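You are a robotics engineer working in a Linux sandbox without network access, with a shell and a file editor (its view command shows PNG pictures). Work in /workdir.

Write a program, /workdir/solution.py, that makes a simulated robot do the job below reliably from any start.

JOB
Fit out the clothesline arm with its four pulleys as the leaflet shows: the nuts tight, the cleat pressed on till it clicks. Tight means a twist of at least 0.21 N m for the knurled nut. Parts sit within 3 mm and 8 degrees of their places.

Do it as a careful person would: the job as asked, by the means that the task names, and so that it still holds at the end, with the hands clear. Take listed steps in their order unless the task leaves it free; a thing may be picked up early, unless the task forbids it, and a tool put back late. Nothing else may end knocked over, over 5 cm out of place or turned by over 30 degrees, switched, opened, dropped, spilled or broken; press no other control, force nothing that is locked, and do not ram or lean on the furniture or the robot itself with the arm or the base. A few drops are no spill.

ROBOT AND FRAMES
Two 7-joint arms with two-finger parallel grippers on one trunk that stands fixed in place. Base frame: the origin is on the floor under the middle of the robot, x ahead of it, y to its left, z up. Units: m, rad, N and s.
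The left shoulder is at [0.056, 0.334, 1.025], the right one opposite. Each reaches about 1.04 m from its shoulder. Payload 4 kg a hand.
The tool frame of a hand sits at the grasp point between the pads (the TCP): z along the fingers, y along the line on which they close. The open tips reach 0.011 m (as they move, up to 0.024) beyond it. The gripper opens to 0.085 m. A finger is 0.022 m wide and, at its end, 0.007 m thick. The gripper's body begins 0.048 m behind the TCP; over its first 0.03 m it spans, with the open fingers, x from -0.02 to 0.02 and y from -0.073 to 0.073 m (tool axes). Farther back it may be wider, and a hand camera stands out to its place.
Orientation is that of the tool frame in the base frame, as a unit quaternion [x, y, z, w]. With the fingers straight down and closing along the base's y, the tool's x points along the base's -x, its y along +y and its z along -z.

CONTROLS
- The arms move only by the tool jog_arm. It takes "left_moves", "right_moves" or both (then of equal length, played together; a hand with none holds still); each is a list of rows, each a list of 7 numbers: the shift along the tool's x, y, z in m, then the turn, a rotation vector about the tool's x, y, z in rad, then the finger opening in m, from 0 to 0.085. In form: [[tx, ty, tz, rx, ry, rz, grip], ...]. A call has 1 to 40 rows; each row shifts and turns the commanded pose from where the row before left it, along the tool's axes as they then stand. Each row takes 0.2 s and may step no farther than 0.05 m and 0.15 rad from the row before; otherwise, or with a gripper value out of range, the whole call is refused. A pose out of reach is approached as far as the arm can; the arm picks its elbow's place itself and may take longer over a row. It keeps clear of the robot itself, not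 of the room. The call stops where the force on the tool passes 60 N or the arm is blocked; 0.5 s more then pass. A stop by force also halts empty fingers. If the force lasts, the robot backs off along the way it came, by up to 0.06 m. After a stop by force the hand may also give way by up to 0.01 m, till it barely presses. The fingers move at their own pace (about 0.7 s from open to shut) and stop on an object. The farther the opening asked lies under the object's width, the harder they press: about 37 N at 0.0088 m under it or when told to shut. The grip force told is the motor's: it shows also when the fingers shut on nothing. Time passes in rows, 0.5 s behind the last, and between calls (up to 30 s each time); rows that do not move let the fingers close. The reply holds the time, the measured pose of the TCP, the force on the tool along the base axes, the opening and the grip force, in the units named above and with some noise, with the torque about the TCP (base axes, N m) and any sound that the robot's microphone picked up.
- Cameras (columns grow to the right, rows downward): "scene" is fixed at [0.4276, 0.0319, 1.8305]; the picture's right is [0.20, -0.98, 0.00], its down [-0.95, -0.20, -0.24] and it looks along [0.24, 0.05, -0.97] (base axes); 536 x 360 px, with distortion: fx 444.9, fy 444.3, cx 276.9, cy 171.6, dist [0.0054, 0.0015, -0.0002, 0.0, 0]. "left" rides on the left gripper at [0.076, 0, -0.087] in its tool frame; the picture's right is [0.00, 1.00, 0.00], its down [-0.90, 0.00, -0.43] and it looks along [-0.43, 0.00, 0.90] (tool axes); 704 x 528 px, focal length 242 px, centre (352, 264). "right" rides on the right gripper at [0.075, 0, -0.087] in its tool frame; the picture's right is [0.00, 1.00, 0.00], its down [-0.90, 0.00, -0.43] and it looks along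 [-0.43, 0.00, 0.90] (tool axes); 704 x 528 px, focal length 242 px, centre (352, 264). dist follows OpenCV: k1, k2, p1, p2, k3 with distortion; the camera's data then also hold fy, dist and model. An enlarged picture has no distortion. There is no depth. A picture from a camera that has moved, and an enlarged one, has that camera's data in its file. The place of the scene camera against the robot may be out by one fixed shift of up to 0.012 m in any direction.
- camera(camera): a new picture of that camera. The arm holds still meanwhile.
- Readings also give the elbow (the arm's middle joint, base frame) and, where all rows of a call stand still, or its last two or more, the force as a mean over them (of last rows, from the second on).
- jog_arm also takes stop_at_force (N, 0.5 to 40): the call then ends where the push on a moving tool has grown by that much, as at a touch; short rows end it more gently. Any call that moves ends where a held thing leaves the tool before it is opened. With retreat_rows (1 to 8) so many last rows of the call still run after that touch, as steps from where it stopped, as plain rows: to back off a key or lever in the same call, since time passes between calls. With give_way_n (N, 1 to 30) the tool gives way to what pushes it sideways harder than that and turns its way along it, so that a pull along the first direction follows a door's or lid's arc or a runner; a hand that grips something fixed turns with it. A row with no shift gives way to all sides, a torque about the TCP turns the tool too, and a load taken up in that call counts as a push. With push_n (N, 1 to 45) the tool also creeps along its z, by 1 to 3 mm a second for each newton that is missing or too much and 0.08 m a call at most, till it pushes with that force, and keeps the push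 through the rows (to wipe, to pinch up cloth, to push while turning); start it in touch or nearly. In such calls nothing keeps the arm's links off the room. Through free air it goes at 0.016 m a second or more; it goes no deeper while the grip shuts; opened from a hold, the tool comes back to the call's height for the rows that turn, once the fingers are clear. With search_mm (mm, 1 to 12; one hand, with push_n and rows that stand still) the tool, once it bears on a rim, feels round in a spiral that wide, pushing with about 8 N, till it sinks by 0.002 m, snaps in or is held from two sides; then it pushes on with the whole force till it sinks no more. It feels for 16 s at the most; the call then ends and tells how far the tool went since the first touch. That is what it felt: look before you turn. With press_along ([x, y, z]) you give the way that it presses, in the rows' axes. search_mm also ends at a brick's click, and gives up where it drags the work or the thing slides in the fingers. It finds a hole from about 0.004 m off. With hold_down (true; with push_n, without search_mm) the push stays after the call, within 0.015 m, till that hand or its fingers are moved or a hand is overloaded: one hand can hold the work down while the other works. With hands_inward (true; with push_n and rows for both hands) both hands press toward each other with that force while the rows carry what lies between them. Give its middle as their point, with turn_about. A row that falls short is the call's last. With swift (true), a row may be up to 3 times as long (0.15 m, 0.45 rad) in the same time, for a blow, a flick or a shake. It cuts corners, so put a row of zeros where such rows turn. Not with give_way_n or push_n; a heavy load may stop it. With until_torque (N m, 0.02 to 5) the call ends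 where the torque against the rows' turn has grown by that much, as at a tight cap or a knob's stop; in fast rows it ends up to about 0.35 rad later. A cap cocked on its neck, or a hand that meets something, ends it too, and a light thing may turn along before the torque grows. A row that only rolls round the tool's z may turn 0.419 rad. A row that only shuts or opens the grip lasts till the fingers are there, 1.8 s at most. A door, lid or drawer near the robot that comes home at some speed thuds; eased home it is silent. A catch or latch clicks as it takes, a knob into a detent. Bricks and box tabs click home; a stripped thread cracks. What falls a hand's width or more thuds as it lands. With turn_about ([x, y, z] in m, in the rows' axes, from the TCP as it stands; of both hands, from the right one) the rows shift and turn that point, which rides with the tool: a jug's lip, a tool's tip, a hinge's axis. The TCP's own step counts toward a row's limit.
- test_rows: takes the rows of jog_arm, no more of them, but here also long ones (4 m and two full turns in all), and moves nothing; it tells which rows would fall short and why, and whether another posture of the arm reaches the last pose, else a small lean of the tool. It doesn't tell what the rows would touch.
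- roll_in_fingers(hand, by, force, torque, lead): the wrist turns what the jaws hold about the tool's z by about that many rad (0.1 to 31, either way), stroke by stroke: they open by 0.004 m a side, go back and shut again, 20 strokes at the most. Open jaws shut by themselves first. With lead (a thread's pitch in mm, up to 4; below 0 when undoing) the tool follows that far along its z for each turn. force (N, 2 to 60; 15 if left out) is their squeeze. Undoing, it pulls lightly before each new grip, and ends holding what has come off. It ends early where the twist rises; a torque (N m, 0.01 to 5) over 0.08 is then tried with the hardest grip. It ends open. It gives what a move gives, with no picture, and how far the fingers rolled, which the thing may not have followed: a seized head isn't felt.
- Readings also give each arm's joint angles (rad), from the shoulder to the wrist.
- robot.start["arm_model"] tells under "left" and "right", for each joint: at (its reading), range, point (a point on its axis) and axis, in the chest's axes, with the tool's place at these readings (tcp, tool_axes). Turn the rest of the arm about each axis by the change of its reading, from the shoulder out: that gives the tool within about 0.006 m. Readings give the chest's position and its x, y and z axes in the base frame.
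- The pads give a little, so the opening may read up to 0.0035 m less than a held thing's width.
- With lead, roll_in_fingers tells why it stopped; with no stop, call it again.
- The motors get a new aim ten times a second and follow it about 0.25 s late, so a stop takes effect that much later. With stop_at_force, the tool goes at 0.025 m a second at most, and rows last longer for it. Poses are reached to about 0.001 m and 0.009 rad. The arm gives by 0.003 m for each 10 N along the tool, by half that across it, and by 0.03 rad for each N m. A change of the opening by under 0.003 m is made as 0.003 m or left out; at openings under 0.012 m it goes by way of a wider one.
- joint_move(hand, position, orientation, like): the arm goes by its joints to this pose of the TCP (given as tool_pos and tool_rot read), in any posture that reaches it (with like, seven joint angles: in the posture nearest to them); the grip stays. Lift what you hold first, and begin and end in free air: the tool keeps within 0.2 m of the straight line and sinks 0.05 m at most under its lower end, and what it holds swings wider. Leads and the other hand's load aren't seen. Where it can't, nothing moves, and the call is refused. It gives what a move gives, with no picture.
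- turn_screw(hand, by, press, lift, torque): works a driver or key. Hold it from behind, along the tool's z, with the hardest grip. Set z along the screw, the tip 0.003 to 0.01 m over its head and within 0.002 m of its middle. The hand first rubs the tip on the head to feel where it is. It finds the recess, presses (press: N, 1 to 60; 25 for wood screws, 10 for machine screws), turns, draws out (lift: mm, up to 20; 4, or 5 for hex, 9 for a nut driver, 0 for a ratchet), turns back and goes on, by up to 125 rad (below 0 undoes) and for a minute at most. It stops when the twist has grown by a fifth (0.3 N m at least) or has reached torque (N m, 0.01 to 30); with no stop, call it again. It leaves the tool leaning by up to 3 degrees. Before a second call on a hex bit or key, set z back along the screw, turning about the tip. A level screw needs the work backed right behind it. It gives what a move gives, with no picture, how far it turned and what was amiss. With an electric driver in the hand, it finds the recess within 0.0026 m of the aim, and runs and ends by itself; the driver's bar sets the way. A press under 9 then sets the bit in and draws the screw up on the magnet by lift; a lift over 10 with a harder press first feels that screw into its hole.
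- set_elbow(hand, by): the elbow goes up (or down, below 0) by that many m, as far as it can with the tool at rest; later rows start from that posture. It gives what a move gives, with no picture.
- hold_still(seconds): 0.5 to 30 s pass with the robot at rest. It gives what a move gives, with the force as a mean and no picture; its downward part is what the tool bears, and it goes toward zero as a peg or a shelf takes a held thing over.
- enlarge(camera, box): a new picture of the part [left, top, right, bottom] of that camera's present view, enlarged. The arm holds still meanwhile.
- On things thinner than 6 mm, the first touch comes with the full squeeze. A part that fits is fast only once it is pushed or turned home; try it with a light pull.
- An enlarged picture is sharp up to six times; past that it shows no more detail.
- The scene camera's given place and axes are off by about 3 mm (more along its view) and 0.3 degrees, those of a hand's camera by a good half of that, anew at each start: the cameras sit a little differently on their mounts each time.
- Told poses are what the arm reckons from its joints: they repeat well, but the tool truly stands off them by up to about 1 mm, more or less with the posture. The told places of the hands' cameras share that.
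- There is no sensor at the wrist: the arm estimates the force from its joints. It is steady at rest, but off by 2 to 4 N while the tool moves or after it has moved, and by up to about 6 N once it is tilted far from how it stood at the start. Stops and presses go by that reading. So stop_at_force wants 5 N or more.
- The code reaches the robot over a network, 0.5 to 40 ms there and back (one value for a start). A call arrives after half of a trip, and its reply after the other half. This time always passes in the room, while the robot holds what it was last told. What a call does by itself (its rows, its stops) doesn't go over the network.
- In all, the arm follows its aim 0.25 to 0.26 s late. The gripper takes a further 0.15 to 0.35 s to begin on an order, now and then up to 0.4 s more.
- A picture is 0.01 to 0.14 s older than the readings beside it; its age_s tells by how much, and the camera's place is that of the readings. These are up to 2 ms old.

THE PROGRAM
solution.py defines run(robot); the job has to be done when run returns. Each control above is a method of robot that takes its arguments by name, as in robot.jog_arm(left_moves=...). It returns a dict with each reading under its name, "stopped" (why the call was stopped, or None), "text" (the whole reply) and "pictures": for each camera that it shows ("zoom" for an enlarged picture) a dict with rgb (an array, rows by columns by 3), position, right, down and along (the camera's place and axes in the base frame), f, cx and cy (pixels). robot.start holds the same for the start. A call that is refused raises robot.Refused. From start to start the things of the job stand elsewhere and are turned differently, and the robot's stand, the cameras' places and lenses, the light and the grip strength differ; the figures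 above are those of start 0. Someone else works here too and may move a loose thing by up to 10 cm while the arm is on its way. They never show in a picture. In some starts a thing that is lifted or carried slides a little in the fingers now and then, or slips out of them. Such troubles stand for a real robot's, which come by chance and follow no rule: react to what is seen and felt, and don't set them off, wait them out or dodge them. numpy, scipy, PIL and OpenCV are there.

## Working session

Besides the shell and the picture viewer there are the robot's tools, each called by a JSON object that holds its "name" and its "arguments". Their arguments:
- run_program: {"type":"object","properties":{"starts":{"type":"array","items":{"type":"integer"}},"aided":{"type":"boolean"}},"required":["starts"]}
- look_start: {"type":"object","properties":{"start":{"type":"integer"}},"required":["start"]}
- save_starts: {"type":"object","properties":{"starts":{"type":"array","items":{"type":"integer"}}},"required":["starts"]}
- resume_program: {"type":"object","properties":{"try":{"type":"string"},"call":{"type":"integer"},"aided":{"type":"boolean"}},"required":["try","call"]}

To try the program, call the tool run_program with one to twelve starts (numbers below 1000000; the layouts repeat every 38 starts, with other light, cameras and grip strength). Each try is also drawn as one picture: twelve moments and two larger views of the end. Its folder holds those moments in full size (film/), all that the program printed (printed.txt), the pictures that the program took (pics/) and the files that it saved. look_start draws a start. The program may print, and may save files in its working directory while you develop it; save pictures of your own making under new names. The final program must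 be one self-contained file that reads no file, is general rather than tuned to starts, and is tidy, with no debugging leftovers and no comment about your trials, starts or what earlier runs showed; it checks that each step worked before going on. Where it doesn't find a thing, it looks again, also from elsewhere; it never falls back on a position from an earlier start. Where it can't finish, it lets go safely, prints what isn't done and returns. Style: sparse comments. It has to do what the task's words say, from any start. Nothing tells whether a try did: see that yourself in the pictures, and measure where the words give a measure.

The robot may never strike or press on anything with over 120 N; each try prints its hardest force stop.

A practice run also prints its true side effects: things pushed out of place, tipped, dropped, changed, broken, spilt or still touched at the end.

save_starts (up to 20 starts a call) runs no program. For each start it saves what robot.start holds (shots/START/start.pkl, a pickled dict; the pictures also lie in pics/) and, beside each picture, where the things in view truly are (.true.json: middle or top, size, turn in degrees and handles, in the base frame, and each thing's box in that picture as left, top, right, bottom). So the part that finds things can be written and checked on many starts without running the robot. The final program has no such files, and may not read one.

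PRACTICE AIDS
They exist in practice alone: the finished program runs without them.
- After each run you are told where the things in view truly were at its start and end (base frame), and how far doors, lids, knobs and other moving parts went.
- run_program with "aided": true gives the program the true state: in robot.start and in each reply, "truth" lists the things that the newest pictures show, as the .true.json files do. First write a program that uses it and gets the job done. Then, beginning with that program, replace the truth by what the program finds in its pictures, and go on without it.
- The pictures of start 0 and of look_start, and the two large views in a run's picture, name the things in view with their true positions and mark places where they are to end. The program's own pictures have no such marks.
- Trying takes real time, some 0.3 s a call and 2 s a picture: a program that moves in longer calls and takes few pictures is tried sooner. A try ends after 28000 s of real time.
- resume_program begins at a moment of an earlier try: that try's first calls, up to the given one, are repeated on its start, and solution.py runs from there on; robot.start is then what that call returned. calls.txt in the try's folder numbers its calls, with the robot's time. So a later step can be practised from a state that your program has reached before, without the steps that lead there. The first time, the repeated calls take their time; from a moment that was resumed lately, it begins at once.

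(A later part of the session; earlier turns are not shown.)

View /workdir/runs/012_start7/film.png

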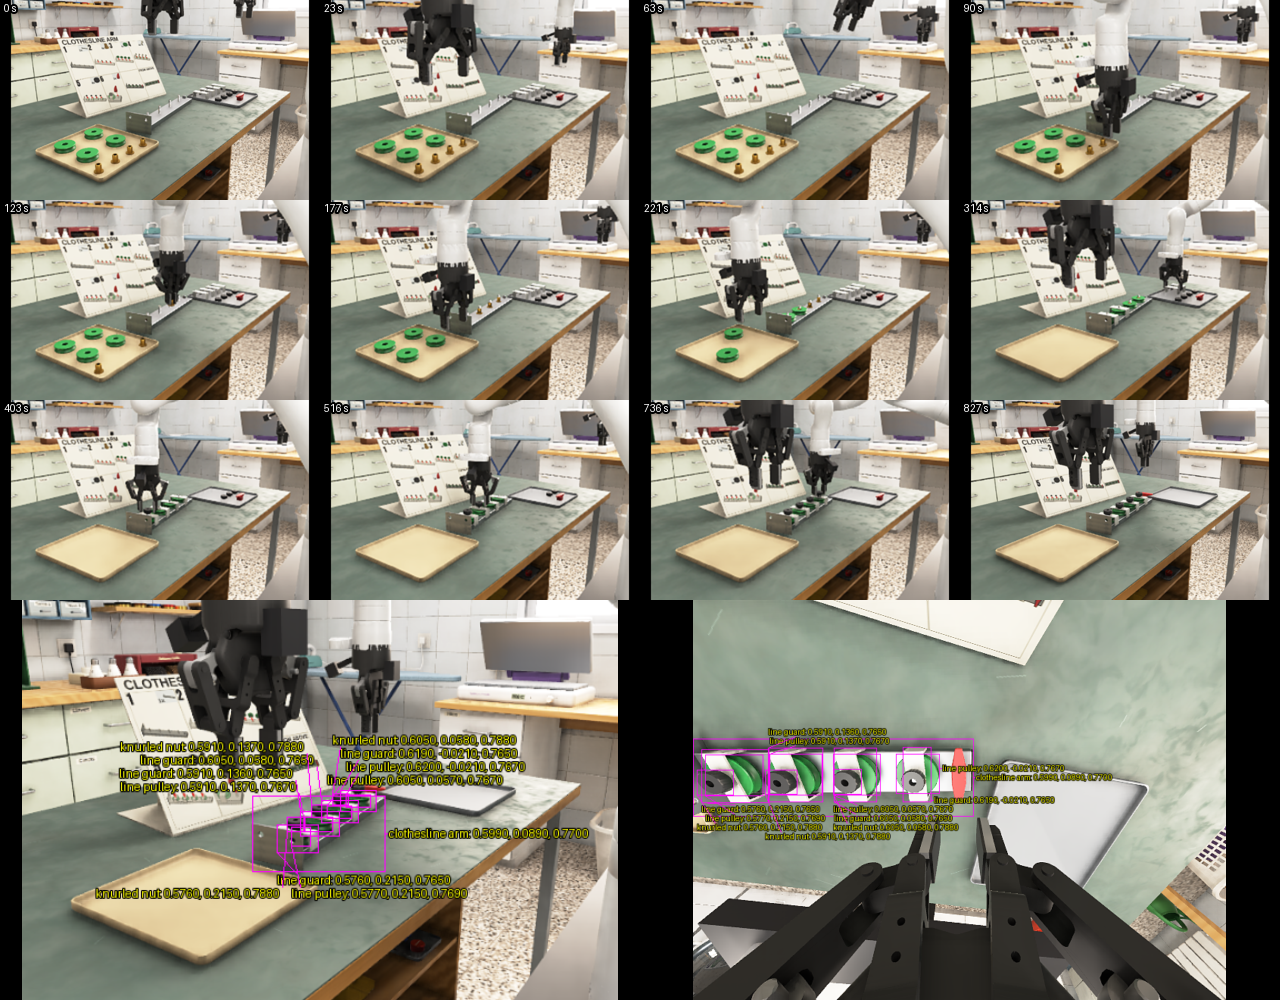

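```bash
cd /workdir/runs && for s in 0 3 15; do echo "== $s"; grep -nE "^(FIT|TAKE |PRINT|TROUBLE|CAL|PUSH_HOME|PUT_DOWN|cpu|  rail)" 012_start$s/notes.txt | cut -c1-160; done
```

```text
== 0
19:CAL right True [-0.53  0.74 -1.11] [-3.11 -2.26 -6.12]
41:CAL left True [-4.67 -1.57  3.56] [ 2.31 12.22 -4.9 ]
51:  rail tube [709.44 206.95 758.  ] yaw -93.1 tilt 0.0 s0.00
52:FIT [44] bush 0
65:  rail tube [671.48 205.83 758.  ] yaw -90.0 tilt 0.0 s0.00
66:TAKE [56] left bush [620. 375. 763.] yaw 0.0 tilt 0.0 s0.79 lean 0.00 cross False take 0.07 put -0.21 cost 1.8
86:PRINT bush 0 gap 0.05786114404937592 entry 29.000000000000025 [-0.37  0.16  0.06]
98:PRINT above -0.00017134367888405055 clicks 0
99:FIT [72] bush 1
100:TAKE [72] left bush [616. 428. 763.] yaw 0.0 tilt 0.0 s0.79 lean 0.00 cross False take 0.17 put -0.33 cost 1.8
120:PRINT bush 1 gap -0.10579023927359543 entry 29.000000000000025 [ 0.3  -0.37 -0.11]
132:PRINT above -0.0004339594380552425 clicks 0
133:FIT [88] bush 2
134:TAKE [88] left bush [611. 482. 763.] yaw 0.0 tilt 0.0 s0.72 lean 0.00 cross False take 1.31 put -0.44 cost 3.3
154:PRINT bush 2 gap -0.05224218011601334 entry 29.000000000000025 [-0.64  0.29 -0.05]
166:PRINT above 0.0005499829683804913 clicks 0
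167:FIT [104] bush 3
168:TAKE [104] left bush [625. 321. 763.] yaw 0.0 tilt 0.0 s0.79 lean 0.10 cross False take -1.59 put -0.54 cost 3.6
188:PRINT bush 3 gap -0.02160602867384842 entry 29.000000000000025 [-0.25 -0.33 -0.02]
200:PRINT above -0.0005862749414347057 clicks 0
201:FIT [120] pulley 0
202:TAKE [120] left pulley [683. 456. 759.] yaw 0.0 tilt 0.0 s0.82 lean 0.00 cross False take 0.19 put -0.20 cost 1.2
222:PRINT pulley 0 gap 11.28429925425689 entry 27.000000000000025 [-0.17  0.26 11.28]
236:PRINT above -0.0014823625248309158 clicks 0
237:FIT [138] pulley 1
238:TAKE [138] left pulley [691. 358. 759.] yaw 0.0 tilt 0.0 s0.81 lean 0.00 cross False take 0.04 put -0.32 cost 1.2
258:PRINT pulley 1 gap 13.928448498843226 entry 27.000000000000025 [-0.01  0.35 13.93]
272:PRINT above -0.0014791456267760905 clicks 0
273:FIT [156] pulley 2
274:TAKE [156] left pulley [777. 364. 759.] yaw 0.0 tilt 0.0 s0.81 lean 0.10 cross False take 0.04 put -0.44 cost 1.9
294:PRINT pulley 2 gap 14.300216363615892 entry 27.000000000000025 [ 0.36 -0.18 14.3 ]
308:PRINT above 0.008961146536841658 clicks 0
309:PUSH_HOME [174]  pulley 2 0.008961146536841658 30
324:PRINT above None clicks 0
325:TROUBLE mount the pulley did not stay on its post
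326:PRINT the pulley did not stay on its post; trying again
335:  rail tube [672.24 206.03 758.  ] yaw -90.0 tilt 0.0 s0.00
346:TAKE [194] left pulley [769. 463. 759.] yaw 0.0 tilt 0.0 s0.80 lean 0.10 cross False take 0.18 put -0.44 cost 2.0
367:PRINT pulley 2 gap 25.323459434751005 entry 27.000000000000025 [ 1.   -0.62 25.32]
384:PRINT pulley 2 gap 24.246140071861653 entry 27.000000000000025 [-0.85 -0.32 24.25]
398:PRINT above 0.021682374769748214 clicks 0
399:PUSH_HOME [220]  pulley 2 0.021682374769748214 30
414:PRINT above None clicks 0
415:TROUBLE mount the pulley did not stay on its post
416:PRINT the pulley did not stay on its post; trying again
431:  rail tube [672.08 206.17 758.  ] yaw -89.9 tilt 0.0 s0.00
444:PRINT no pulley can be brought to its place; trying again
453:  rail tube [671.8  206.09 758.  ] yaw -89.6 tilt 0.0 s0.00
487:PRINT no loose pulley is in sight; trying again
513:TROUBLE find_rail the clothesline arm was not found
514:PRINT the clothesline arm was not found; trying again
538:  rail tube [671.9  206.03 758.  ] yaw -90.0 tilt 0.0 s0.00
572:PRINT Stopped: no loose pulley is in sight. Not fitted: pulley 3, pulley 4, guard 1, guard 2, guard 3, guard 4, nut 1, nut 2, nut 3, nut 4, cleat 5.
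574:cpu 101.425423934
== 3
19:CAL right True [ 0.68 -1.59 -4.63] [-0.9  -0.74 -0.77]
41:CAL left True [-1.28  1.28 -0.48] [ 1.41 -0.36 -1.23]
51:  rail tube [753.93 184.17 758.  ] yaw -89.7 tilt 0.0 s0.00
52:FIT [44] bush 0
65:  rail tube [652.6  193.19 758.  ] yaw -79.6 tilt 0.0 s0.00
66:TAKE [56] left bush [624. 350. 763.] yaw 0.0 tilt 0.0 s0.80 lean 0.00 cross False take 0.03 put -0.23 cost 1.8
86:PRINT bush 0 gap -0.46948874507379834 entry 29.000000000000025 [ 0.62  0.39 -0.47]
98:PRINT above -0.0005842914042843983 clicks 0
99:FIT [72] bush 1
112:  rail tube [624.63 186.79 758.  ] yaw -76.8 tilt 0.0 s0.00
113:TAKE [84] left bush [620. 404. 763.] yaw 0.0 tilt 0.0 s0.78 lean 0.00 cross False take 0.12 put -0.37 cost 1.8
133:PRINT bush 1 gap -0.31694335800624973 entry 29.000000000000025 [-0.35 -0.33 -0.32]
145:PRINT above -0.0002189756041239832 clicks 0
146:FIT [100] bush 2
147:TAKE [100] left bush [627. 296. 763.] yaw 0.0 tilt 0.0 s0.76 lean 0.00 cross False take -1.46 put -0.46 cost 2.2
154:TROUBLE take the bush was not gripped
155:PRINT the bush was not gripped; trying again
164:  rail tube [624.58 187.65 758.  ] yaw -76.7 tilt 0.0 s0.00
168:TAKE [115] left bush [654. 374. 763.] yaw 0.0 tilt 0.0 s0.76 lean 0.00 cross False take -0.11 put -0.46 cost 1.8
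188:PRINT bush 2 gap -0.10335893736446167 entry 29.000000000000025 [-0.04 -0.19 -0.1 ]
200:PRINT above -0.0005214357847262985 clicks 0
201:FIT [131] bush 3
202:TAKE [131] left bush [617. 458. 763.] yaw 0.0 tilt 0.0 s0.76 lean 0.15 cross False take 1.79 put -0.55 cost 4.3
222:PRINT bush 3 gap -0.1376248932960511 entry 29.000000000000025 [-0.52 -0.55 -0.14]
234:PRINT above 2.7694984161552583e-06 clicks 0
235:FIT [147] pulley 0
236:TAKE [147] left pulley [695. 331. 759.] yaw 0.0 tilt 0.0 s0.78 lean 0.00 cross False take -0.00 put -0.25 cost 1.2
256:PRINT pulley 0 gap 13.742714074355455 entry 27.000000000000025 [-0.37 -0.1  13.74]
270:PRINT above 0.0019401743985864028 clicks 0
271:PUSH_HOME [165]  pulley 0 0.0019401743985864028 30
286:PRINT above 0.0011502734690679306 clicks 0
287:FIT [171] pulley 1
288:TAKE [171] left pulley [689. 431. 759.] yaw 0.0 tilt 0.0 s0.76 lean 0.00 cross False take 0.15 put -0.37 cost 1.2
308:PRINT pulley 1 gap 12.848340326407026 entry 27.000000000000025 [ 0.73 -0.06 12.85]
322:PRINT above 0.009992077679142009 clicks 0
323:PUSH_HOME [189]  pulley 1 0.009992077679142009 30
338:PRINT above 0.010206447678819175 clicks 0
339:PUSH_HOME [195]  pulley 1 0.010206447678819175 40
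354:PRINT above 0.005650673987388943 clicks 0
355:PUSH_HOME [201]  pulley 1 0.005650673987388943 52
371:PRINT above -0.0002490587015541168 clicks 0
372:FIT [208] pulley 2
373:TAKE [208] left pulley [781. 337. 759.] yaw 0.0 tilt 0.0 s0.77 lean 0.10 cross False take 0.00 put -0.46 cost 2.0
393:PRINT pulley 2 gap 3.955843054374908 entry 27.000000000000025 [ 0.47 -0.23  3.96]
407:PRINT above -0.0007880815863814394 clicks 0
408:FIT [226] pulley 3
409:TAKE [226] left pulley [774. 436. 759.] yaw 0.0 tilt 0.0 s0.77 lean 0.15 cross False take 0.14 put -0.55 cost 2.1
429:PRINT pulley 3 gap 7.052012513896422 entry 27.000000000000025 [ 0.86 -0.29  7.05]
443:PRINT above 0.0048157740816877626 clicks 0
444:PUSH_HOME [244]  pulley 3 0.0048157740816877626 30
459:PRINT above 0.00585420057812458 clicks 0
460:PUSH_HOME [250]  pulley 3 0.00585420057812458 40
475:PRINT above 0.005252690647555958 clicks 0
476:PUSH_HOME [256]  pulley 3 0.005252690647555958 52
492:PRINT above None clicks 0
493:TROUBLE mount the pulley did not stay on its post
494:PRINT the pulley did not stay on its post; trying again
502:  rail tube [624.54 187.18 758.  ] yaw -76.6 tilt 0.0 s0.00
536:PRINT no loose pulley is in sight; trying again
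544:  rail tube [624.87 186.65 758.  ] yaw -76.6 tilt 0.0 s0.00
578:PRINT no loose pulley is in sight; trying again
586:  rail tube [624.75 187.28 758.  ] yaw -76.7 tilt 0.0 s0.00
620:PRINT no loose pulley is in sight; trying again
628:  rail tube [624.67 187.3  758.  ] yaw -76.7 tilt 0.0 s0.00
662:PRINT no loose pulley is in sight; trying again
670:  rail tube [624.91 187.26 758.  ] yaw -76.6 tilt 0.0 s0.00
704:PRINT Stopped: no loose pulley is in sight. Not fitted: pulley 4, guard 1, guard 2, guard 3, guard 4, nut 1, nut 2, nut 3, nut 4, cleat 5.
706:cpu 153.18344446100002
== 15
19:CAL right True [ 1.43  0.96 -1.26] [ 0.13  2.48 -4.05]
41:CAL left True [-1.14 -1.47 -0.25] [-0.53  9.03  1.06]
51:  rail tube [744.06  71.65 758.  ] yaw -89.6 tilt 0.0 s0.00
52:FIT [44] bush 0
67:  rail tube [643.28  55.95 758.  ] yaw -76.4 tilt 0.0 s0.00
68:TAKE [58] left bush [578. 322. 763.] yaw 0.0 tilt 0.0 s0.79 lean 0.00 cross False take -0.02 put -0.44 cost 1.8
88:PRINT bush 0 gap 0.1495060430597439 entry 29.000000000000025 [ 0.26 -0.05  0.15]
100:PRINT above 0.0003711000449351243 clicks 0
101:FIT [74] bush 1
102:TAKE [74] left bush [568. 270. 763.] yaw 0.0 tilt 0.0 s0.77 lean 0.05 cross False take -0.12 put -0.53 cost 2.2
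122:PRINT bush 1 gap 0.2027775315661673 entry 29.000000000000025 [0.24 0.11 0.2 ]
134:PRINT above 0.0009046432586728992 clicks 0
135:FIT [90] bush 2
136:TAKE [90] right bush [559. 217. 763.] yaw 0.0 tilt 0.0 s0.70 lean 0.25 cross False take 1.53 put 0.36 cost 3.7
157:PRINT bush 2 gap -0.34149005081562933 entry 29.000000000000025 [ 0.2   0.12 -0.34]
169:PRINT above -0.000874688406822477 clicks 0
170:FIT [107] bush 3
171:TAKE [107] left bush [588. 375. 763.] yaw 0.0 tilt 0.0 s0.78 lean 0.45 cross False take 1.65 put -0.67 cost 5.1
192:PRINT bush 3 gap 0.45316854570176535 entry 29.000000000000025 [ 0.2  -0.08  0.45]
204:PRINT above 0.0021029368029260587 clicks 0
205:PUSH_HOME [124]  bush 3 0.0021029368029260587 30
220:PRINT above 0.00034180356842050674 clicks 0
221:FIT [130] pulley 0
222:TAKE [130] left pulley [633. 234. 759.] yaw 0.0 tilt 0.0 s0.80 lean 0.00 cross False take -0.17 put -0.44 cost 1.2
242:PRINT pulley 0 gap 14.477240287564586 entry 27.000000000000025 [ 0.36  0.   14.48]
256:PRINT above 0.0038829164660598714 clicks 0
257:PUSH_HOME [148]  pulley 0 0.0038829164660598714 30
272:PRINT above 0.0036245289051378693 clicks 0
273:PUSH_HOME [154]  pulley 0 0.0036245289051378693 40
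288:PRINT above 0.0010641986593523667 clicks 0
289:FIT [160] pulley 1
290:TAKE [160] left pulley [717. 219. 759.] yaw 0.0 tilt 0.0 s0.78 lean 0.05 cross False take -0.17 put -0.53 cost 1.5
310:PRINT pulley 1 gap -0.0916804578343644 entry 27.000000000000025 [ 0.37 -0.66 -0.09]
322:PRINT above -0.00020021384671797815 clicks 0
323:FIT [176] pulley 2
324:TAKE [176] left pulley [735. 317. 759.] yaw 0.0 tilt 0.0 s0.77 lean 0.25 cross False take -0.03 put -0.61 cost 2.7
344:PRINT pulley 2 gap 13.128225973191299 entry 27.000000000000025 [-0.11  0.17 13.13]
358:PRINT above -0.000364095498590955 clicks 0
359:FIT [194] pulley 3
360:TAKE [194] left pulley [651. 333. 759.] yaw 0.0 tilt 0.0 s0.75 lean 0.45 cross False take -0.00 put -0.67 cost 4.0
380:PRINT pulley 3 gap 13.156872800677899 entry 27.000000000000025 [ 0.49  0.6  13.16]
394:PRINT above 0.00807570001584057 clicks 0
395:PUSH_HOME [212]  pulley 3 0.00807570001584057 30
398:TROUBLE push_home the left hand did not get there: out of reach
399:PRINT the left hand did not get there: out of reach; trying again
408:  rail tube [643.49  55.57 758.  ] yaw -76.3 tilt 0.0 s0.00
442:PRINT no loose pulley is in sight; trying again
450:  rail tube [643.58  55.27 758.  ] yaw -76.2 tilt 0.0 s0.00
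484:PRINT no loose pulley is in sight; trying again
492:  rail tube [643.63  55.72 758.  ] yaw -76.4 tilt 0.0 s0.00
526:PRINT no loose pulley is in sight; trying again
534:  rail tube [643.75  55.52 758.  ] yaw -76.5 tilt 0.0 s0.00
568:PRINT no loose pulley is in sight; trying again
576:  rail tube [643.61  55.5  758.  ] yaw -76.4 tilt 0.0 s0.00
610:PRINT Stopped: no loose pulley is in sight. Not fitted: pulley 4, guard 1, guard 2, guard 3, guard 4, nut 1, nut 2, nut 3, nut 4, cleat 5.
612:cpu 146.95873050400002
```

```bash
cd /workdir/runs && awk '/^FIT \[60\]/,/^TAKE \[75\]/' 012_start7/notes.txt | cut -c1-250
```

```text
FIT [60] bush 1
TAKE [60] left bush [489. 390. 763.] yaw 0.0 tilt 0.0 s0.76 lean 0.00 cross False take 0.13 put -0.36 cost 1.8
  #61 jog_ l n6 t90.4 r130 p[419.1 380.7 833. ] w30.4 F[-0.1  2.8 -0.3] T[-0.33  0.07  0.01] q6 0.59 q7 -0.07   
    @62 fit bush [488.07 389.19 762.86] yaw 0.0 tilt 0.0 s0.96 d[ 0.07 -0.31 -0.14] from s0.72
  #63 jog_ l n3 t91.6 r133 p[488.  388.9 793.4] w30.4 F[-2.   3.6 -0.2] T[-0.49 -0.21  0.01] q6 0.61 q7 -0.08   
  #64 jog_ l n5 t93.1 r135 p[487.7 389.1 772.3] w30.4 F[-1.   2.3 -1.2] T[-0.26 -0.23  0.05] q6 0.55 q7 -0.08 {'stop_at_force': 8}  
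  #65 jog_ l n1 t94.4 r136 p[487.7 389.  772.2] w0.0 F[-0.8  1.8 -2.1] T[-0.18 -0.14 -0.01] q6 0.56 q7 -0.09   
  #66 jog_ l n1 t95.7 r137 p[487.8 389.  772.2] w23.9 F[-0.8  1.9 -2.1] T[-0.19 -0.13 -0.02] q6 0.56 q7 -0.09   
TROUBLE take the bush was not gripped
PRINT the bush was not gripped; trying again
FREE_HANDS [66] 
  #67 jog_ l n4 t97.0 r139 p[488.  389.4 832.7] w23.9 F[-0.1  1.9 -2.2] T[-0.09 -0.04  0.01] q6 0.72 q7 -0.07   
FIND_RAIL [67] 
  #68 jog_ l n12 t99.9 r141 p[ 468.6   60.2 1051.4] w23.9 F[-1.2 -0.5 -2.7] T[ 0.27 -0.19 -0.08] q6 1.04 q7 -0.89   
  #70 jog_ l n7 t103.3 r145 p[519.  230.6 843.6] w23.9 F[ 1.8  0.9 -1.6] T[-0.01  0.11 -0.03] q6 0.41 q7 -0.28   
    @71 fit stud [578.63 213.53 787.  ] yaw -80.0 tilt 0.0 s0.91 d[0.21 0.   0.  ] from s0.78
  #72 jog_ l n4 t105.4 r148 p[551.3  87.8 843.7] w23.9 F[-0.4  0.8 -0.3] T[-0.01 -0.09 -0.2 ] q6 0.56 q7 -0.27   
    @73 fit stud [606.69  55.71 787.  ] yaw -80.0 tilt 0.0 s0.92 d[-0.02  0.01  0.  ] from s0.79
  rail tube [578.63 213.53 758.  ] yaw -79.9 tilt 0.0 s0.00
TAKE_STOCK [73] 
  #74 jog_ l n10 t108.1 r150 p[ 449.4  320.3 1050.1] w23.9 F[ 1.7  1.  -0.5] T[ 0.    0.3  -0.22] q6 0.88 q7 -0.02   
  stock [('tr', 534, -238, 80), ('tr', 568, 422, 85), ('pu', 558, 372, 79), ('pu', 637, 477, 79), ('bu', 499, 455, 78), ('pu', 645, 378, 78), ('pu', 551, 471, 77), ('bu', 481, 497, 76), ('bu', 492, 336, 75), ('gu', 600, -212, 83), ('gu', 599, -320, 8
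TAKE [75] left bush [499. 455. 763.] yaw 0.0 tilt 0.0 s0.79 lean 0.00 cross False take 0.27 put -0.36 cost 1.8
```

```bash
cd /workdir/runs && sed -n '236,371p' 012_start3/notes.txt | grep -v " fit pulley" | cut -c1-230
```

```text
TAKE [147] left pulley [695. 331. 759.] yaw 0.0 tilt 0.0 s0.78 lean 0.00 cross False take -0.00 put -0.25 cost 1.2
  #148 jog_ l n10 t213.6 r315 p[626.2 331.  833.4] w64.0 F[ 0.1 -1.5 -0.5] T[0.26 0.03 0.03] q6 0.99 q7 0.14   
  #150 jog_ l n4 t215.1 r317 p[696.2 330.3 785.8] w64.0 F[-1.1  1.7  0.2] T[-0.11 -0.02  0.11] q6 1.09 q7 0.11   
  #151 jog_ l n4 t216.4 r318 p[696.1 330.6 766.6] w64.0 F[0.2 0.3 1.4] T[0.02 0.12 0.06] q6 1.05 q7 0.12 {'stop_at_force': 8}  
  #152 jog_ l n1 t218.0 r322 p[696.2 330.6 766.6] w54.0 F[0.6 0.6 3.5] T[-0.04  0.16  0.08] q6 1.05 q7 0.11   
  held pulley [-0.48  0.22  7.83] [-0.  0.  0.] s0.88 w54.0
MOUNT [153] left pulley [695.51 329.88 759.  ] yaw 0.0 tilt 0.0 s0.78 lean 0.00 cross False take -0.00 put -0.25 cost 1.2 0
  #154 jog_ l n11 t220.8 r327 p[551.8 206.7 831.1] w54.0 F[ 0.4 -1.9  1.1] T[0.44 0.21 0.04] q6 0.86 q7 0.12   
    @155 fit stud [624.73 187.22 787.  ] yaw -76.7 tilt 0.0 s0.97 d[0.   0.11 0.  ] from s0.80
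CHECK_HOLD [155] 
  held pulley [-0.5   0.23  7.84] [-0.  0.  0.] s0.93 w54.0
  #157 jog_ l n5 t222.5 r332 p[624.8 187.3 813.1] w54.0 F[ 0.7 -0.8 -0.2] T[ 0.24  0.14 -0.07] q6 0.99 q7 0.10   
CHECK_HOLD [157] 
  held pulley [-0.51  0.22  7.86] [-0.  0.  0.] s0.90 w54.0
  #159 jog_ l n1 t223.3 r334 p[624.5 187.2 812. ] w54.0 F[ 0.9 -1.  -0.2] T[ 0.26  0.13 -0.07] q6 0.99 q7 0.10   
  #160 jog_ l n14 t225.7 r339 p[624.9 187.2 796.6] w54.0 F[ 1.1 -0.4  0.3] T[ 0.09  0.19 -0.02] q6 0.96 q7 0.10 {'stop_at_force': 6} stopped in row 10 (left hand): the force on the tool changed by as much as was asked; the  
PRINT pulley 0 gap 13.742714074355455 entry 27.000000000000025 [-0.37 -0.1  13.74]
  #161 jog_ l n9 t227.9 r345 p[626.  187.3 793.2] w53.7 F[0.1 0.1 1.6] T[ 0.15  0.16 -0.05] q6 0.94 q7 0.10 {'stop_at_force': 20} stopped in row 8 (left hand): the force on the tool changed by as much as was asked; the c 
  #162 jog_ l n9 t230.2 r352 p[625.3 186.8 778.8] w53.7 F[-1.4 -0.5 10.1] T[ 0.2  -0.08  0.08] q6 0.93 q7 0.10 {'stop_at_force': 28}  
  #163 jog_ l n1 t232.2 r357 p[625.1 186.9 778.9] w61.3 F[-1.  -0.5  1.2] T[ 0.15 -0.13  0.07] q6 0.93 q7 0.10   
  #164 jog_ l n3 t233.3 r358 p[624.1 187.2 826.3] w61.3 F[ 0.   0.4 -0.4] T[ 0.02 -0.07 -0.11] q6 1.02 q7 0.10   
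INSPECT [164]  pulley 0
PRINT above 0.0019401743985864028 clicks 0
PUSH_HOME [165]  pulley 0 0.0019401743985864028 30
  #166 jog_ l n1 t234.8 r361 p[623.9 187.1 826.6] w24.3 F[-0.2  0.4 -0.2] T[ 0.02 -0.08 -0.1 ] q6 1.02 q7 0.10   
  #167 jog_ l n4 t236.1 r362 p[625.  187.4 806.8] w24.3 F[-0.1 -0.1 -1. ] T[0.17 0.11 0.07] q6 0.98 q7 0.10   
  #168 jog_ l n8 t238.2 r367 p[625.6 187.7 799.1] w24.3 F[-3.8  1.4 17.8] T[0.24 0.26 0.  ] q6 0.96 q7 0.10 {'stop_at_force': 30}  
  #169 jog_ l n2 t239.1 r369 p[625.1 187.4 821.9] w24.3 F[-0.1  0.3 -0.4] T[ 0.13  0.05 -0.01] q6 1.02 q7 0.09   
  #170 jog_ l n1 t240.4 r371 p[625.  187.4 821.9] w64.5 F[-0.1  0.4 -0.5] T[0.13 0.05 0.  ] q6 1.01 q7 0.09   
INSPECT [170]  pulley 0
PRINT above 0.0011502734690679306 clicks 0
FIT [171] pulley 1
TAKE [171] left pulley [689. 431. 759.] yaw 0.0 tilt 0.0 s0.76 lean 0.00 cross False take 0.15 put -0.37 cost 1.2
  #172 jog_ l n8 t243.0 r375 p[619.3 420.8 832.3] w64.5 F[-0.9  0.6  0.2] T[ 0.08 -0.13  0.  ] q6 1.01 q7 0.15   
  #174 jog_ l n4 t244.3 r377 p[689.  429.5 784.5] w64.5 F[0.2 0.1 0.6] T[ 0.11  0.15 -0.13] q6 1.10 q7 0.13   
  #175 jog_ l n4 t245.6 r378 p[688.9 429.6 765.2] w64.5 F[-1.   0.4  0.6] T[ 0.06 -0.08  0.03] q6 1.06 q7 0.13 {'stop_at_force': 8}  
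  #176 jog_ l n1 t247.2 r381 p[688.8 429.5 765.3] w53.7 F[-0.9  0.4  0.7] T[ 0.06 -0.05  0.03] q6 1.06 q7 0.13   
  held pulley [0.36 0.21 6.58] [0.15 0.   0.  ] s0.89 w53.7
MOUNT [177] left pulley [689.08 429.81 759.  ] yaw 0.0 tilt 0.0 s0.76 lean 0.00 cross False take 0.15 put -0.37 cost 1.2 1
  #178 jog_ l n15 t250.8 r389 p[573.3 136.5 831. ] w53.7 F[-0.7  2.3 -0.5] T[-0.06 -0.01  0.07] q6 0.94 q7 0.08   
    @179 fit stud [642.9  109.58 787.  ] yaw -76.7 tilt 0.0 s0.97 d[-0.   -0.04  0.  ] from s0.77
CHECK_HOLD [179] 
  held pulley [0.35 0.2  6.65] [0.15 0.   0.  ] s0.89 w53.7
  #181 jog_ l n4 t252.2 r393 p[643.4 109.7 813.4] w53.7 F[-0.6  0.3  0.7] T[ 0.19 -0.03 -0.08] q6 1.09 q7 0.07   
CHECK_HOLD [181] 
  held pulley [0.33 0.2  6.65] [0.15 0.   0.  ] s0.93 w53.7
  #183 jog_ l n1 t252.9 r395 p[642.5 109.7 812.2] w53.7 F[-0.4  0.4  1. ] T[ 0.14  0.01 -0.02] q6 1.10 q7 0.07   
  #184 jog_ l n14 t255.4 r402 p[643.4 109.8 794.5] w53.7 F[ 0.3 -0.7  3.3] T[0.29 0.17 0.06] q6 1.07 q7 0.07 {'stop_at_force': 6} stopped in row 10 (left hand): the force on the tool changed by as much as was asked; the  
PRINT pulley 1 gap 12.848340326407026 entry 27.000000000000025 [ 0.73 -0.06 12.85]
  #185 jog_ l n9 t258.2 r412 p[643.7 109.2 788.9] w52.4 F[ 0.3 -0.9  1.6] T[0.26 0.17 0.1 ] q6 1.04 q7 0.07 {'stop_at_force': 20} stopped in row 9 (left hand): the force on the tool changed by as much as was asked; the c 
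  #186 jog_ l n8 t260.3 r420 p[643.7 109.2 788.7] w52.4 F[-5.1  1.3 26.9] T[0.21 0.31 0.09] q6 1.04 q7 0.07 {'stop_at_force': 28}  
  #187 jog_ l n1 t262.3 r425 p[643.7 109.3 788.7] w59.7 F[ 0.2 -0.7  2. ] T[0.23 0.11 0.07] q6 1.04 q7 0.07   
  #188 jog_ l n3 t263.4 r426 p[642.2 111.1 815.1] w59.7 F[-0.1  0.1  0.2] T[-0.07  0.07  0.01] q6 1.10 q7 0.07   
INSPECT [188]  pulley 1
PRINT above 0.009992077679142009 clicks 0
PUSH_HOME [189]  pulley 1 0.009992077679142009 30
  #190 jog_ l n1 t264.6 r429 p[642.3 111.1 815.1] w24.3 F[ 0.1  0.  -0.1] T[-0.04  0.1   0.01] q6 1.10 q7 0.07   
  #191 jog_ l n4 t266.0 r430 p[643.1 109.1 814.7] w24.3 F[-0.2  0.8  0.2] T[ 0.1   0.05 -0.08] q6 1.11 q7 0.07   
  #192 jog_ l n11 t268.9 r440 p[643.4 107.9 808.3] w14.3 F[-2.4  0.4  2.4] T[-0.17  0.04 -0.01] q6 1.10 q7 0.07 {'stop_at_force': 30} stopped in row 11 (left hand): the force on the tool changed by as much as was asked; the  
  #193 jog_ l n2 t270.4 r442 p[642.6 109.2 832.3] w24.0 F[-2.   0.9 -1.7] T[-0.11 -0.17 -0.1 ] q6 1.14 q7 0.06   
  #194 jog_ l n1 t271.7 r444 p[642.6 109.2 832.2] w64.0 F[-2.   0.9 -1.7] T[-0.1  -0.16 -0.1 ] q6 1.14 q7 0.06   
INSPECT [194]  pulley 1
PRINT above 0.010206447678819175 clicks 0
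PUSH_HOME [195]  pulley 1 0.010206447678819175 40
  #196 jog_ l n1 t273.2 r446 p[642.6 109.2 832.2] w24.0 F[-2.   0.9 -1.6] T[-0.09 -0.17 -0.11] q6 1.14 q7 0.06   
  #197 jog_ l n2 t274.3 r447 p[642.5 109.8 814.3] w24.0 F[-1.   0.9 -0.2] T[-0.1  -0.11  0.06] q6 1.11 q7 0.07   
  #198 jog_ l n13 t277.4 r456 p[643.9 109.3 804.5] w24.8 F[-10.8   3.4  31.1] T[0.37 0.23 0.  ] q6 1.08 q7 0.07 {'stop_at_force': 40}  
  #199 jog_ l n2 t278.3 r458 p[642.4 109.8 812.6] w24.0 F[-0.3 -0.1 -0.2] T[0.09 0.1  0.03] q6 1.10 q7 0.06   
  #200 jog_ l n1 t279.6 r460 p[642.2 109.8 812.4] w64.0 F[-0.3 -0.5  0.1] T[0.15 0.07 0.06] q6 1.10 q7 0.06   
INSPECT [200]  pulley 1
PRINT above 0.005650673987388943 clicks 0
PUSH_HOME [201]  pulley 1 0.005650673987388943 52
  #202 jog_ l n1 t281.1 r462 p[642.2 109.8 812.4] w24.0 F[-0.3 -0.5  0.1] T[0.15 0.08 0.05] q6 1.10 q7 0.06   
  #203 jog_ l n4 t282.4 r463 p[644.  109.6 810.3] w24.0 F[-0.4 -0.2  0.4] T[ 0.01 -0.08  0.  ] q6 1.10 q7 0.06   
  #204 jog_ l n11 t285.1 r470 p[644.3 109.1 804.4] w24.8 F[-9.5  3.7 29.7] T[0.26 0.33 0.05] q6 1.08 q7 0.06 {'stop_at_force': 40}  
  #205 jog_ l n11 t288.6 r490 p[644.9 108.6 796.9] w35.6 F[-15.4   5.8  50. ] T[ 0.33  0.45 -0.02] q6 1.07 q7 0.06   
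  #206 jog_ l n2 t289.6 r496 p[642.5 110.4 799.8] w20.0 F[-1.7 -0.1  0.4] T[ 0.13 -0.15 -0.02] q6 1.08 q7 0.06  stopped in row 2 (left hand): the held thing left the tool; the commanded pose is now the  
  #207 jog_ l n1 t290.9 r497 p[642.2 110.7 799.7] w64.0 F[-1.5  0.  -0.1] T[ 0.1  -0.13 -0.04] q6 1.08 q7 0.06   
INSPECT [207]  pulley 1
PRINT above -0.0002490587015541168 clicks 0
```

```bash
cd /workdir/runs && sed -n '409,494p' 012_start3/notes.txt | cut -c1-210; echo; sed -n '274,326p' 012_start0/notes.txt | cut -c1-210
```

```text
TAKE [226] left pulley [774. 436. 759.] yaw 0.0 tilt 0.0 s0.77 lean 0.15 cross False take 0.14 put -0.55 cost 2.1
  #227 jog_ l n12 t316.2 r551 p[703.7 426.4 832.9] w64.8 F[0.4 0.4 0.4] T[-0.05  0.3   0.05] q6 0.93 q7 0.11   
    @228 fit pulley [774.47 435.38 758.89] yaw 0.0 tilt 0.0 s0.85 d[-0.03  0.38 -0.11] from s0.74
  #229 jog_ l n4 t317.6 r553 p[774.3 435.3 786.7] w64.8 F[-0.1  0.9  2.9] T[-0.09  0.06  0.01] q6 1.07 q7 0.08   
  #230 jog_ l n4 t318.9 r554 p[773.7 435.7 766.8] w64.8 F[-1.2  0.1  2. ] T[ 0.13 -0.08  0.1 ] q6 1.03 q7 0.08 {'stop_at_force': 8}  
  #231 jog_ l n1 t320.9 r557 p[773.8 435.7 767.5] w53.7 F[-1.3  0.3  2.1] T[ 0.12 -0.07  0.1 ] q6 1.03 q7 0.08   
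    @232 fit pulley [774.94 435.63 758.77] yaw 0.0 tilt 0.0 s0.92 d[ 0.53 -0.15 -0.23] from s0.77
  held pulley [-0.2   0.23  8.8 ] [ 0.14 -0.   -0.15] s0.92 w53.7
MOUNT [232] left pulley [774.47 435.38 759.  ] yaw 0.0 tilt 0.0 s0.77 lean 0.15 cross False take 0.14 put -0.55 cost 2.1 3
  #233 jog_ l n20 t325.4 r565 p[614.8  -6.1 831.2] w53.7 F[0.2 1.1 0. ] T[-0.03  0.13 -0.07] q6 0.92 q7 0.03   
    @234 fit stud [679.75 -45.69 787.  ] yaw -76.7 tilt 0.0 s0.95 d[-0.06 -0.02  0.  ] from s0.81
CHECK_HOLD [234] 
    @235 fit pulley [615.65  -6.85 822.43] yaw -39.3 tilt 0.2 s0.91 d[-0.    0.   -0.03] from s0.92
  held pulley [-0.21  0.23  8.83] [ 0.14 -0.   -0.15] s0.91 w53.7
  #236 jog_ l n5 t327.2 r569 p[679.1 -45.2 814.2] w53.7 F[0.4 0.2 0.7] T[0.14 0.23 0.05] q6 1.12 q7 0.02   
CHECK_HOLD [236] 
    @237 fit pulley [679.91 -45.98 805.45] yaw -39.3 tilt 0.1 s0.90 d[-0.02  0.01  0.02] from s0.91
  held pulley [-0.23  0.23  8.81] [ 0.14 -0.   -0.15] s0.90 w53.7
  #238 jog_ l n1 t327.9 r571 p[678.5 -45.1 813.4] w53.7 F[0.6 0.5 0.7] T[0.11 0.21 0.06] q6 1.12 q7 0.03   
  #239 jog_ l n14 t331.1 r579 p[679.8 -45.2 790.8] w53.7 F[-0.3  0.5  1.6] T[0.01 0.01 0.03] q6 1.08 q7 0.03 {'stop_at_force': 6} stopped in row 14 (left hand): the force on the tool changed by as much as was a
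PRINT pulley 3 gap 7.052012513896422 entry 27.000000000000025 [ 0.86 -0.29  7.05]
  #240 jog_ l n7 t333.4 r588 p[679.9 -45.4 790.7] w53.7 F[-1.1  1.   1. ] T[ 0.09  0.   -0.05] q6 1.06 q7 0.02 {'stop_at_force': 20} stopped in row 7 (left hand): the force on the tool changed by as much as was
  #241 jog_ l n8 t335.5 r596 p[680.  -46.  790.7] w53.7 F[-6.5  4.2 20.7] T[ 0.17  0.01 -0.07] q6 1.09 q7 0.03 {'stop_at_force': 28}  
  #242 jog_ l n1 t337.1 r600 p[680.6 -46.3 790. ] w60.8 F[-0.1 -0.5  0.3] T[ 0.31  0.14 -0.04] q6 1.09 q7 0.03   
  #243 jog_ l n3 t338.3 r601 p[678.5 -45.  815.2] w60.8 F[ 0.   0.6 -1.2] T[ 0.05  0.14 -0.01] q6 1.14 q7 0.03   
INSPECT [243]  pulley 3
    @244 fit pulley [680.06 -46.31 779.82] yaw -76.7 tilt 0.0 s0.74 d[ 0.31 -0.63  4.82] from s0.00
    @244 fit pulley [680.19 -46.4  780.19] yaw -76.7 tilt 0.0 s0.72 d[ 0.44 -0.71  2.19] from s0.00
    @244 fit pulley [680.32 -46.48 780.57] yaw -76.7 tilt 0.0 s0.72 d[ 0.57 -0.8  -0.43] from s0.00
    @244 fit pulley [680.45 -46.58 781.  ] yaw -76.7 tilt 0.0 s0.72 d[ 0.7  -0.89 -3.  ] from s0.00
    @244 fit pulley [680.05 -46.28 783.5 ] yaw -76.7 tilt 0.0 s0.16 d[ 0.3  -0.59 -3.5 ] from s0.00
    @244 fit pulley [680.   -46.15 786.93] yaw -76.7 tilt 0.0 s0.13 d[ 0.25 -0.46 -3.07] from s0.00
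    @244 fit pulley [679.88 -46.   790.93] yaw -76.7 tilt 0.0 s0.10 d[ 0.13 -0.31 -2.07] from s0.00
    @244 fit pulley [679.79 -45.79 794.66] yaw -76.7 tilt 0.0 s0.06 d[ 0.04 -0.1  -1.34] from s0.00
PRINT above 0.0048157740816877626 clicks 0
PUSH_HOME [244]  pulley 3 0.0048157740816877626 30
  #245 jog_ l n1 t339.7 r603 p[678.4 -44.9 815. ] w23.5 F[ 0.   0.5 -1. ] T[0.07 0.12 0.01] q6 1.14 q7 0.03   
  #246 jog_ l n4 t341.2 r604 p[685.5 -48.8 810.2] w23.5 F[0.9 1.6 0.2] T[-0.04  0.22  0.03] q6 1.17 q7 0.03   
  #247 jog_ l n9 t343.5 r611 p[686.5 -49.6 806.9] w24.0 F[-8.1  7.8 23. ] T[0.11 0.57 0.04] q6 1.17 q7 0.03 {'stop_at_force': 30}  
  #248 jog_ l n2 t344.4 r614 p[686.7 -49.  815.9] w23.5 F[1.1 0.9 0.7] T[-0.04  0.22 -0.01] q6 1.19 q7 0.02   
  #249 jog_ l n1 t345.7 r615 p[686.  -49.3 814.9] w63.7 F[0.5 0.6 0.5] T[0.11 0.16 0.02] q6 1.19 q7 0.02   
INSPECT [249]  pulley 3
    @250 fit pulley [679.9  -46.27 780.  ] yaw -76.7 tilt 0.0 s0.71 d[ 0.15 -0.59  5.  ] from s0.00
    @250 fit pulley [680.04 -46.39 780.45] yaw -76.7 tilt 0.0 s0.70 d[ 0.29 -0.7   2.45] from s0.00
    @250 fit pulley [680.17 -46.5  780.85] yaw -76.7 tilt 0.0 s0.72 d[ 0.43 -0.82 -0.15] from s0.00
    @250 fit pulley [680.33 -46.7  781.66] yaw -76.7 tilt 0.0 s0.66 d[ 0.58 -1.02 -2.34] from s0.00
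    @250 fit pulley [679.79 -46.15 783.89] yaw -76.7 tilt 0.0 s0.12 d[ 0.04 -0.47 -3.11] from s0.00
    @250 fit pulley [679.8  -46.05 787.53] yaw -76.7 tilt 0.0 s0.15 d[ 0.05 -0.36 -2.47] from s0.00
    @250 fit pulley [679.59 -45.89 791.97] yaw -76.7 tilt 0.0 s0.07 d[-0.16 -0.2  -1.03] from s0.00
    @250 fit pulley [680.03 -45.62 795.27] yaw -76.7 tilt 0.0 s0.06 d[ 0.28  0.07 -0.73] from s0.00
PRINT above 0.00585420057812458 clicks 0
PUSH_HOME [250]  pulley 3 0.00585420057812458 40
  #251 jog_ l n1 t347.2 r617 p[686.  -49.3 814.9] w23.5 F[0.5 0.4 0.5] T[0.14 0.14 0.02] q6 1.19 q7 0.02   
  #252 jog_ l n4 t348.7 r618 p[685.8 -49.7 811.3] w23.5 F[-0.6  0.3 -0.1] T[ 0.18 -0.04 -0.02] q6 1.18 q7 0.02   
  #253 jog_ l n11 t351.4 r626 p[687.  -50.7 806.2] w24.0 F[-9.8  6.3 25.5] T[0.37 0.37 0.09] q6 1.17 q7 0.02 {'stop_at_force': 40}  
  #254 jog_ l n2 t352.5 r628 p[686.3 -50.1 812.1] w23.5 F[0.3 0.8 0.1] T[0.04 0.09 0.  ] q6 1.18 q7 0.02   
  #255 jog_ l n1 t354.0 r629 p[686.4 -50.1 812.2] w63.7 F[0.2 0.7 0.3] T[0.07 0.09 0.01] q6 1.18 q7 0.02   
INSPECT [255]  pulley 3
    @256 fit pulley [679.87 -46.57 778.18] yaw -76.7 tilt 0.0 s0.37 d[ 0.12 -0.88  3.18] from s0.00
    @256 fit pulley [679.98 -46.63 779.44] yaw -76.7 tilt 0.0 s0.33 d[ 0.23 -0.94  1.44] from s0.00
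    @256 fit pulley [679.99 -46.64 780.25] yaw -76.7 tilt 0.0 s0.45 d[ 0.24 -0.96 -0.75] from s0.00
    @256 fit pulley [679.72 -46.5  782.59] yaw -76.7 tilt 0.0 s0.35 d[-0.03 -0.82 -1.41] from s0.00
    @256 fit pulley [679.69 -46.26 783.02] yaw -76.7 tilt 0.0 s0.31 d[-0.06 -0.57 -3.98] from s0.00
    @256 fit pulley [679.73 -45.82 787.42] yaw -76.7 tilt 0.0 s0.08 d[-0.02 -0.13 -2.58] from s0.00
    @256 fit pulley [679.74 -45.9  792.57] yaw -76.7 tilt 0.0 s0.04 d[-0.01 -0.22 -0.43] from s0.00
    @256 fit pulley [680.22 -45.64 795.59] yaw -76.7 tilt 0.0 s0.07 d[ 0.47  0.04 -0.41] from s0.00
PRINT above 0.005252690647555958 clicks 0
PUSH_HOME [256]  pulley 3 0.005252690647555958 52
  #257 jog_ l n1 t355.5 r632 p[686.3 -50.1 812.2] w23.5 F[0.3 0.8 0.4] T[0.05 0.1  0.  ] q6 1.18 q7 0.02   
  #258 jog_ l n4 t357.0 r633 p[686.1 -49.9 811.5] w23.5 F[-1.2 -0.5  0. ] T[ 0.19 -0.07  0.  ] q6 1.18 q7 0.02   
  #259 jog_ l n11 t359.7 r642 p[687.6 -50.5 806.2] w24.0 F[-9.9  4.  25.9] T[0.51 0.34 0.04] q6 1.17 q7 0.02 {'stop_at_force': 40}  
  #260 jog_ l n11 t362.9 r653 p[690.  -51.9 805.7] w20.0 F[-3.  -1.   4.3] T[ 0.24 -0.17  0.03] q6 1.16 q7 0.03  stopped in row 11 (left hand): the arm was blocked; the commanded pose is now the measured ['stop
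  #261 jog_ l n2 t363.8 r655 p[690.1 -51.6 832.1] w24.0 F[-0.9 -0.2  0.5] T[ 0.08 -0.09  0.  ] q6 1.22 q7 0.03   ['stops so far: 1']
  #262 jog_ l n1 t365.1 r656 p[689.9 -51.4 832.2] w64.5 F[-0.5 -0.6  0.8] T[ 0.14 -0.04  0.  ] q6 1.21 q7 0.03   ['stops so far: 1']
INSPECT [262]  pulley 3
    @263 fit pulley [680.78 -46.13 777.61] yaw -76.7 tilt 0.0 s0.32 d[ 1.03 -0.45  2.61] from s0.00
    @263 fit pulley [680.8  -46.23 778.43] yaw -76.7 tilt 0.0 s0.40 d[ 1.05 -0.55  0.43] from s0.00
    @263 fit pulley [680.13 -46.28 780.18] yaw -76.7 tilt 0.0 s0.33 d[ 0.38 -0.59 -0.82] from s0.00
    @263 fit pulley [680.11 -46.25 780.6 ] yaw -76.7 tilt 0.0 s0.34 d[ 0.37 -0.57 -3.4 ] from s0.00
    @263 fit pulley [679.87 -46.14 784.65] yaw -76.7 tilt 0.0 s0.11 d[ 0.12 -0.46 -2.35] from s0.00
    @263 fit pulley [679.77 -46.05 787.91] yaw -76.7 tilt 0.0 s0.07 d[ 0.02 -0.37 -2.09] from s0.00
    @263 fit pulley [679.71 -46.11 792.2 ] yaw -76.7 tilt 0.0 s0.05 d[-0.03 -0.42 -0.8 ] from s0.00
    @263 fit pulley [679.85 -45.66 795.71] yaw -76.7 tilt 0.0 s0.06 d[ 0.1   0.02 -0.29] from s0.00
PRINT above None clicks 0
TROUBLE mount the pulley did not stay on its post
PRINT the pulley did not stay on its post; trying again

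TAKE [156] left pulley [777. 364. 759.] yaw 0.0 tilt 0.0 s0.81 lean 0.10 cross False take 0.04 put -0.44 cost 1.9
  #157 jog_ l n8 t215.1 r372 p[708.7 361.4 832.3] w63.5 F[-1.3 -1.5 -1.1] T[ 0.39 -0.18 -0.05] q6 1.06 q7 -0.21   
    @158 fit pulley [778.13 366.83 758.9 ] yaw 0.0 tilt 0.0 s0.96 d[ 0.13  0.33 -0.1 ] from s0.77
  #159 jog_ l n4 t216.7 r374 p[779.  366.9 785.5] w63.5 F[ 0.4 -1.5 -0.2] T[0.34 0.05 0.08] q6 1.21 q7 -0.12   
  #160 jog_ l n4 t218.2 r376 p[778.6 366.3 766. ] w63.5 F[-0.1 -2.  -0.8] T[0.42 0.05 0.07] q6 1.18 q7 -0.14 {'stop_at_force': 8}  
  #161 jog_ l n1 t220.0 r379 p[779.  366.6 767. ] w53.9 F[-0.1 -0.9 -1.2] T[ 0.27  0.03 -0.02] q6 1.17 q7 -0.14   
    @162 fit pulley [778.28 366.77 758.9 ] yaw -0.0 tilt 0.0 s0.90 d[ 0.14  0.18 -0.1 ] from s0.81
  held pulley [-1.52 -0.18  7.99] [ 0.04  0.   -0.1 ] s0.90 w53.9
MOUNT [162] left pulley [778.13 366.83 759.  ] yaw 0.0 tilt 0.0 s0.81 lean 0.10 cross False take 0.04 put -0.44 cost 1.9 2
  #163 jog_ l n16 t223.8 r387 p[604.8  78.1 831.2] w53.9 F[-0.9 -1.3 -1.1] T[ 0.41  0.02 -0.04] q6 0.95 q7 -0.33   
    @164 fit stud [671.46  46.96 787.  ] yaw -90.0 tilt 0.0 s0.89 d[ 0.04 -0.12  0.  ] from s0.79
CHECK_HOLD [164] 
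    @165 fit pulley [604.23  78.59 823.09] yaw -27.2 tilt 0.1 s0.93 d[-0.01 -0.   -0.01] from s0.90
  held pulley [-1.52 -0.17  7.99] [ 0.04  0.   -0.1 ] s0.93 w53.9
  #166 jog_ l n4 t225.3 r392 p[672.7  46.2 815.2] w53.9 F[-1.2 -1.7  0. ] T[ 0.35 -0.1  -0.09] q6 1.11 q7 -0.24   
CHECK_HOLD [166] 
    @167 fit pulley [672.12  46.68 807.1 ] yaw -27.2 tilt 0.0 s0.92 d[-0.    0.01  0.01] from s0.93
  held pulley [-1.53 -0.18  7.99] [ 0.04  0.   -0.1 ] s0.92 w53.9
  #168 jog_ l n1 t226.1 r395 p[672.5  46.1 813.5] w53.9 F[-0.7 -2.1 -0.3] T[ 0.41 -0.04 -0.03] q6 1.11 q7 -0.24   
  #169 jog_ l n14 t228.6 r402 p[672.4  46.3 797.4] w53.9 F[ 0.2 -1.8  0.8] T[0.38 0.01 0.04] q6 1.07 q7 -0.25 {'stop_at_force': 6} stopped in row 10 (left hand): the force on the tool changed by as much as was 
PRINT pulley 2 gap 14.300216363615892 entry 27.000000000000025 [ 0.36 -0.18 14.3 ]
  #170 jog_ l n9 t230.8 r412 p[672.3  45.6 795.7] w53.9 F[ 0.7 -2.   0.3] T[0.4  0.16 0.  ] q6 1.06 q7 -0.25 {'stop_at_force': 20} stopped in row 8 (left hand): the force on the tool changed by as much as was a
  #171 jog_ l n10 t233.3 r423 p[673.6  45.4 792.4] w53.9 F[-6.3  0.1 24.9] T[0.33 0.14 0.06] q6 1.05 q7 -0.24 {'stop_at_force': 28}  
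  #172 jog_ l n1 t235.0 r427 p[673.5  45.6 791.1] w60.9 F[-1.3 -0.5 -0.8] T[ 0.16 -0.22  0.07] q6 1.04 q7 -0.24   
  #173 jog_ l n3 t236.2 r428 p[672.5  47.1 814. ] w60.9 F[-1.4 -1.7 -1.5] T[ 0.27 -0.1  -0.13] q6 1.11 q7 -0.23   
INSPECT [173]  pulley 2
    @174 fit pulley [671.54  47.06 776.76] yaw -90.0 tilt 0.0 s0.21 d[0.07 0.1  1.76] from s0.00
    @174 fit pulley [671.6   46.59 783.21] yaw -90.0 tilt 0.0 s0.63 d[ 0.14 -0.37  5.21] from s0.00
    @174 fit pulley [671.78  46.46 783.96] yaw -90.0 tilt 0.0 s0.85 d[ 0.31 -0.5   2.96] from s0.00
    @174 fit pulley [671.91  46.4  784.24] yaw -90.0 tilt 0.0 s0.84 d[ 0.45 -0.56  0.24] from s0.00
    @174 fit pulley [672.04  46.35 784.52] yaw -90.0 tilt 0.0 s0.84 d[ 0.58 -0.61 -2.48] from s0.00
    @174 fit pulley [671.76  46.52 785.74] yaw -90.0 tilt 0.0 s0.25 d[ 0.3  -0.44 -4.26] from s0.00
    @174 fit pulley [671.64  46.83 789.03] yaw -90.0 tilt 0.0 s0.13 d[ 0.18 -0.12 -3.97] from s0.00
    @174 fit pulley [671.45  47.18 794.48] yaw -90.0 tilt 0.0 s0.06 d[-0.01  0.22 -1.52] from s0.00
PRINT above 0.008961146536841658 clicks 0
PUSH_HOME [174]  pulley 2 0.008961146536841658 30
  #175 jog_ l n1 t237.7 r431 p[672.2  47.9 813.4] w23.5 F[-0.5 -1.7 -0.4] T[ 0.3  -0.02 -0.08] q6 1.11 q7 -0.23   
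  #176 jog_ l n4 t239.0 r432 p[679.4  43.1 814.5] w23.5 F[-1.1 -1.2 -0.8] T[ 0.21 -0.19 -0.05] q6 1.13 q7 -0.21   
  #177 jog_ l n11 t241.7 r440 p[680.8  42.1 809.2] w24.4 F[-7.3  2.5 26.4] T[ 0.34  0.3  -0.01] q6 1.12 q7 -0.21 {'stop_at_force': 30}  
  #178 jog_ l n2 t242.7 r443 p[679.1  43.6 811.2] w23.5 F[-1.2 -0.5 -1.5] T[ 0.17 -0.11 -0.09] q6 1.13 q7 -0.21   
  #179 jog_ l n1 t244.0 r444 p[679.4  43.7 812.3] w63.5 F[-0.5 -1.  -1.5] T[ 0.23 -0.02 -0.12] q6 1.13 q7 -0.21   
INSPECT [179]  pulley 2
    @180 fit pulley [671.78  46.3  777.91] yaw -90.0 tilt 0.0 s0.28 d[ 0.32 -0.66  2.91] from s0.00
    @180 fit pulley [672.01  46.2  780.76] yaw -90.0 tilt 0.0 s0.35 d[ 0.55 -0.76  2.76] from s0.00
    @180 fit pulley [672.07  46.1  782.91] yaw -90.0 tilt 0.0 s0.35 d[ 0.6  -0.86  1.91] from s0.00
    @180 fit pulley [672.08  46.09 783.32] yaw -90.0 tilt 0.0 s0.38 d[ 0.62 -0.87 -0.68] from s0.00
    @180 fit pulley [671.46  46.44 785.7 ] yaw -90.0 tilt 0.0 s0.28 d[-0.   -0.52 -1.3 ] from s0.00
    @180 fit pulley [671.41  46.81 786.4 ] yaw -90.0 tilt 0.0 s0.28 d[-0.05 -0.15 -3.6 ] from s0.00
    @180 fit pulley [671.44  46.56 790.79] yaw -90.0 tilt 0.0 s0.07 d[-0.02 -0.4  -2.21] from s0.00
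    @180 fit pulley [671.48  46.67 794.27] yaw -90.0 tilt 0.0 s0.07 d[ 0.02 -0.29 -1.73] from s0.00
PRINT above None clicks 0
TROUBLE mount the pulley did not stay on its post
PRINT the pulley did not stay on its post; trying again
```

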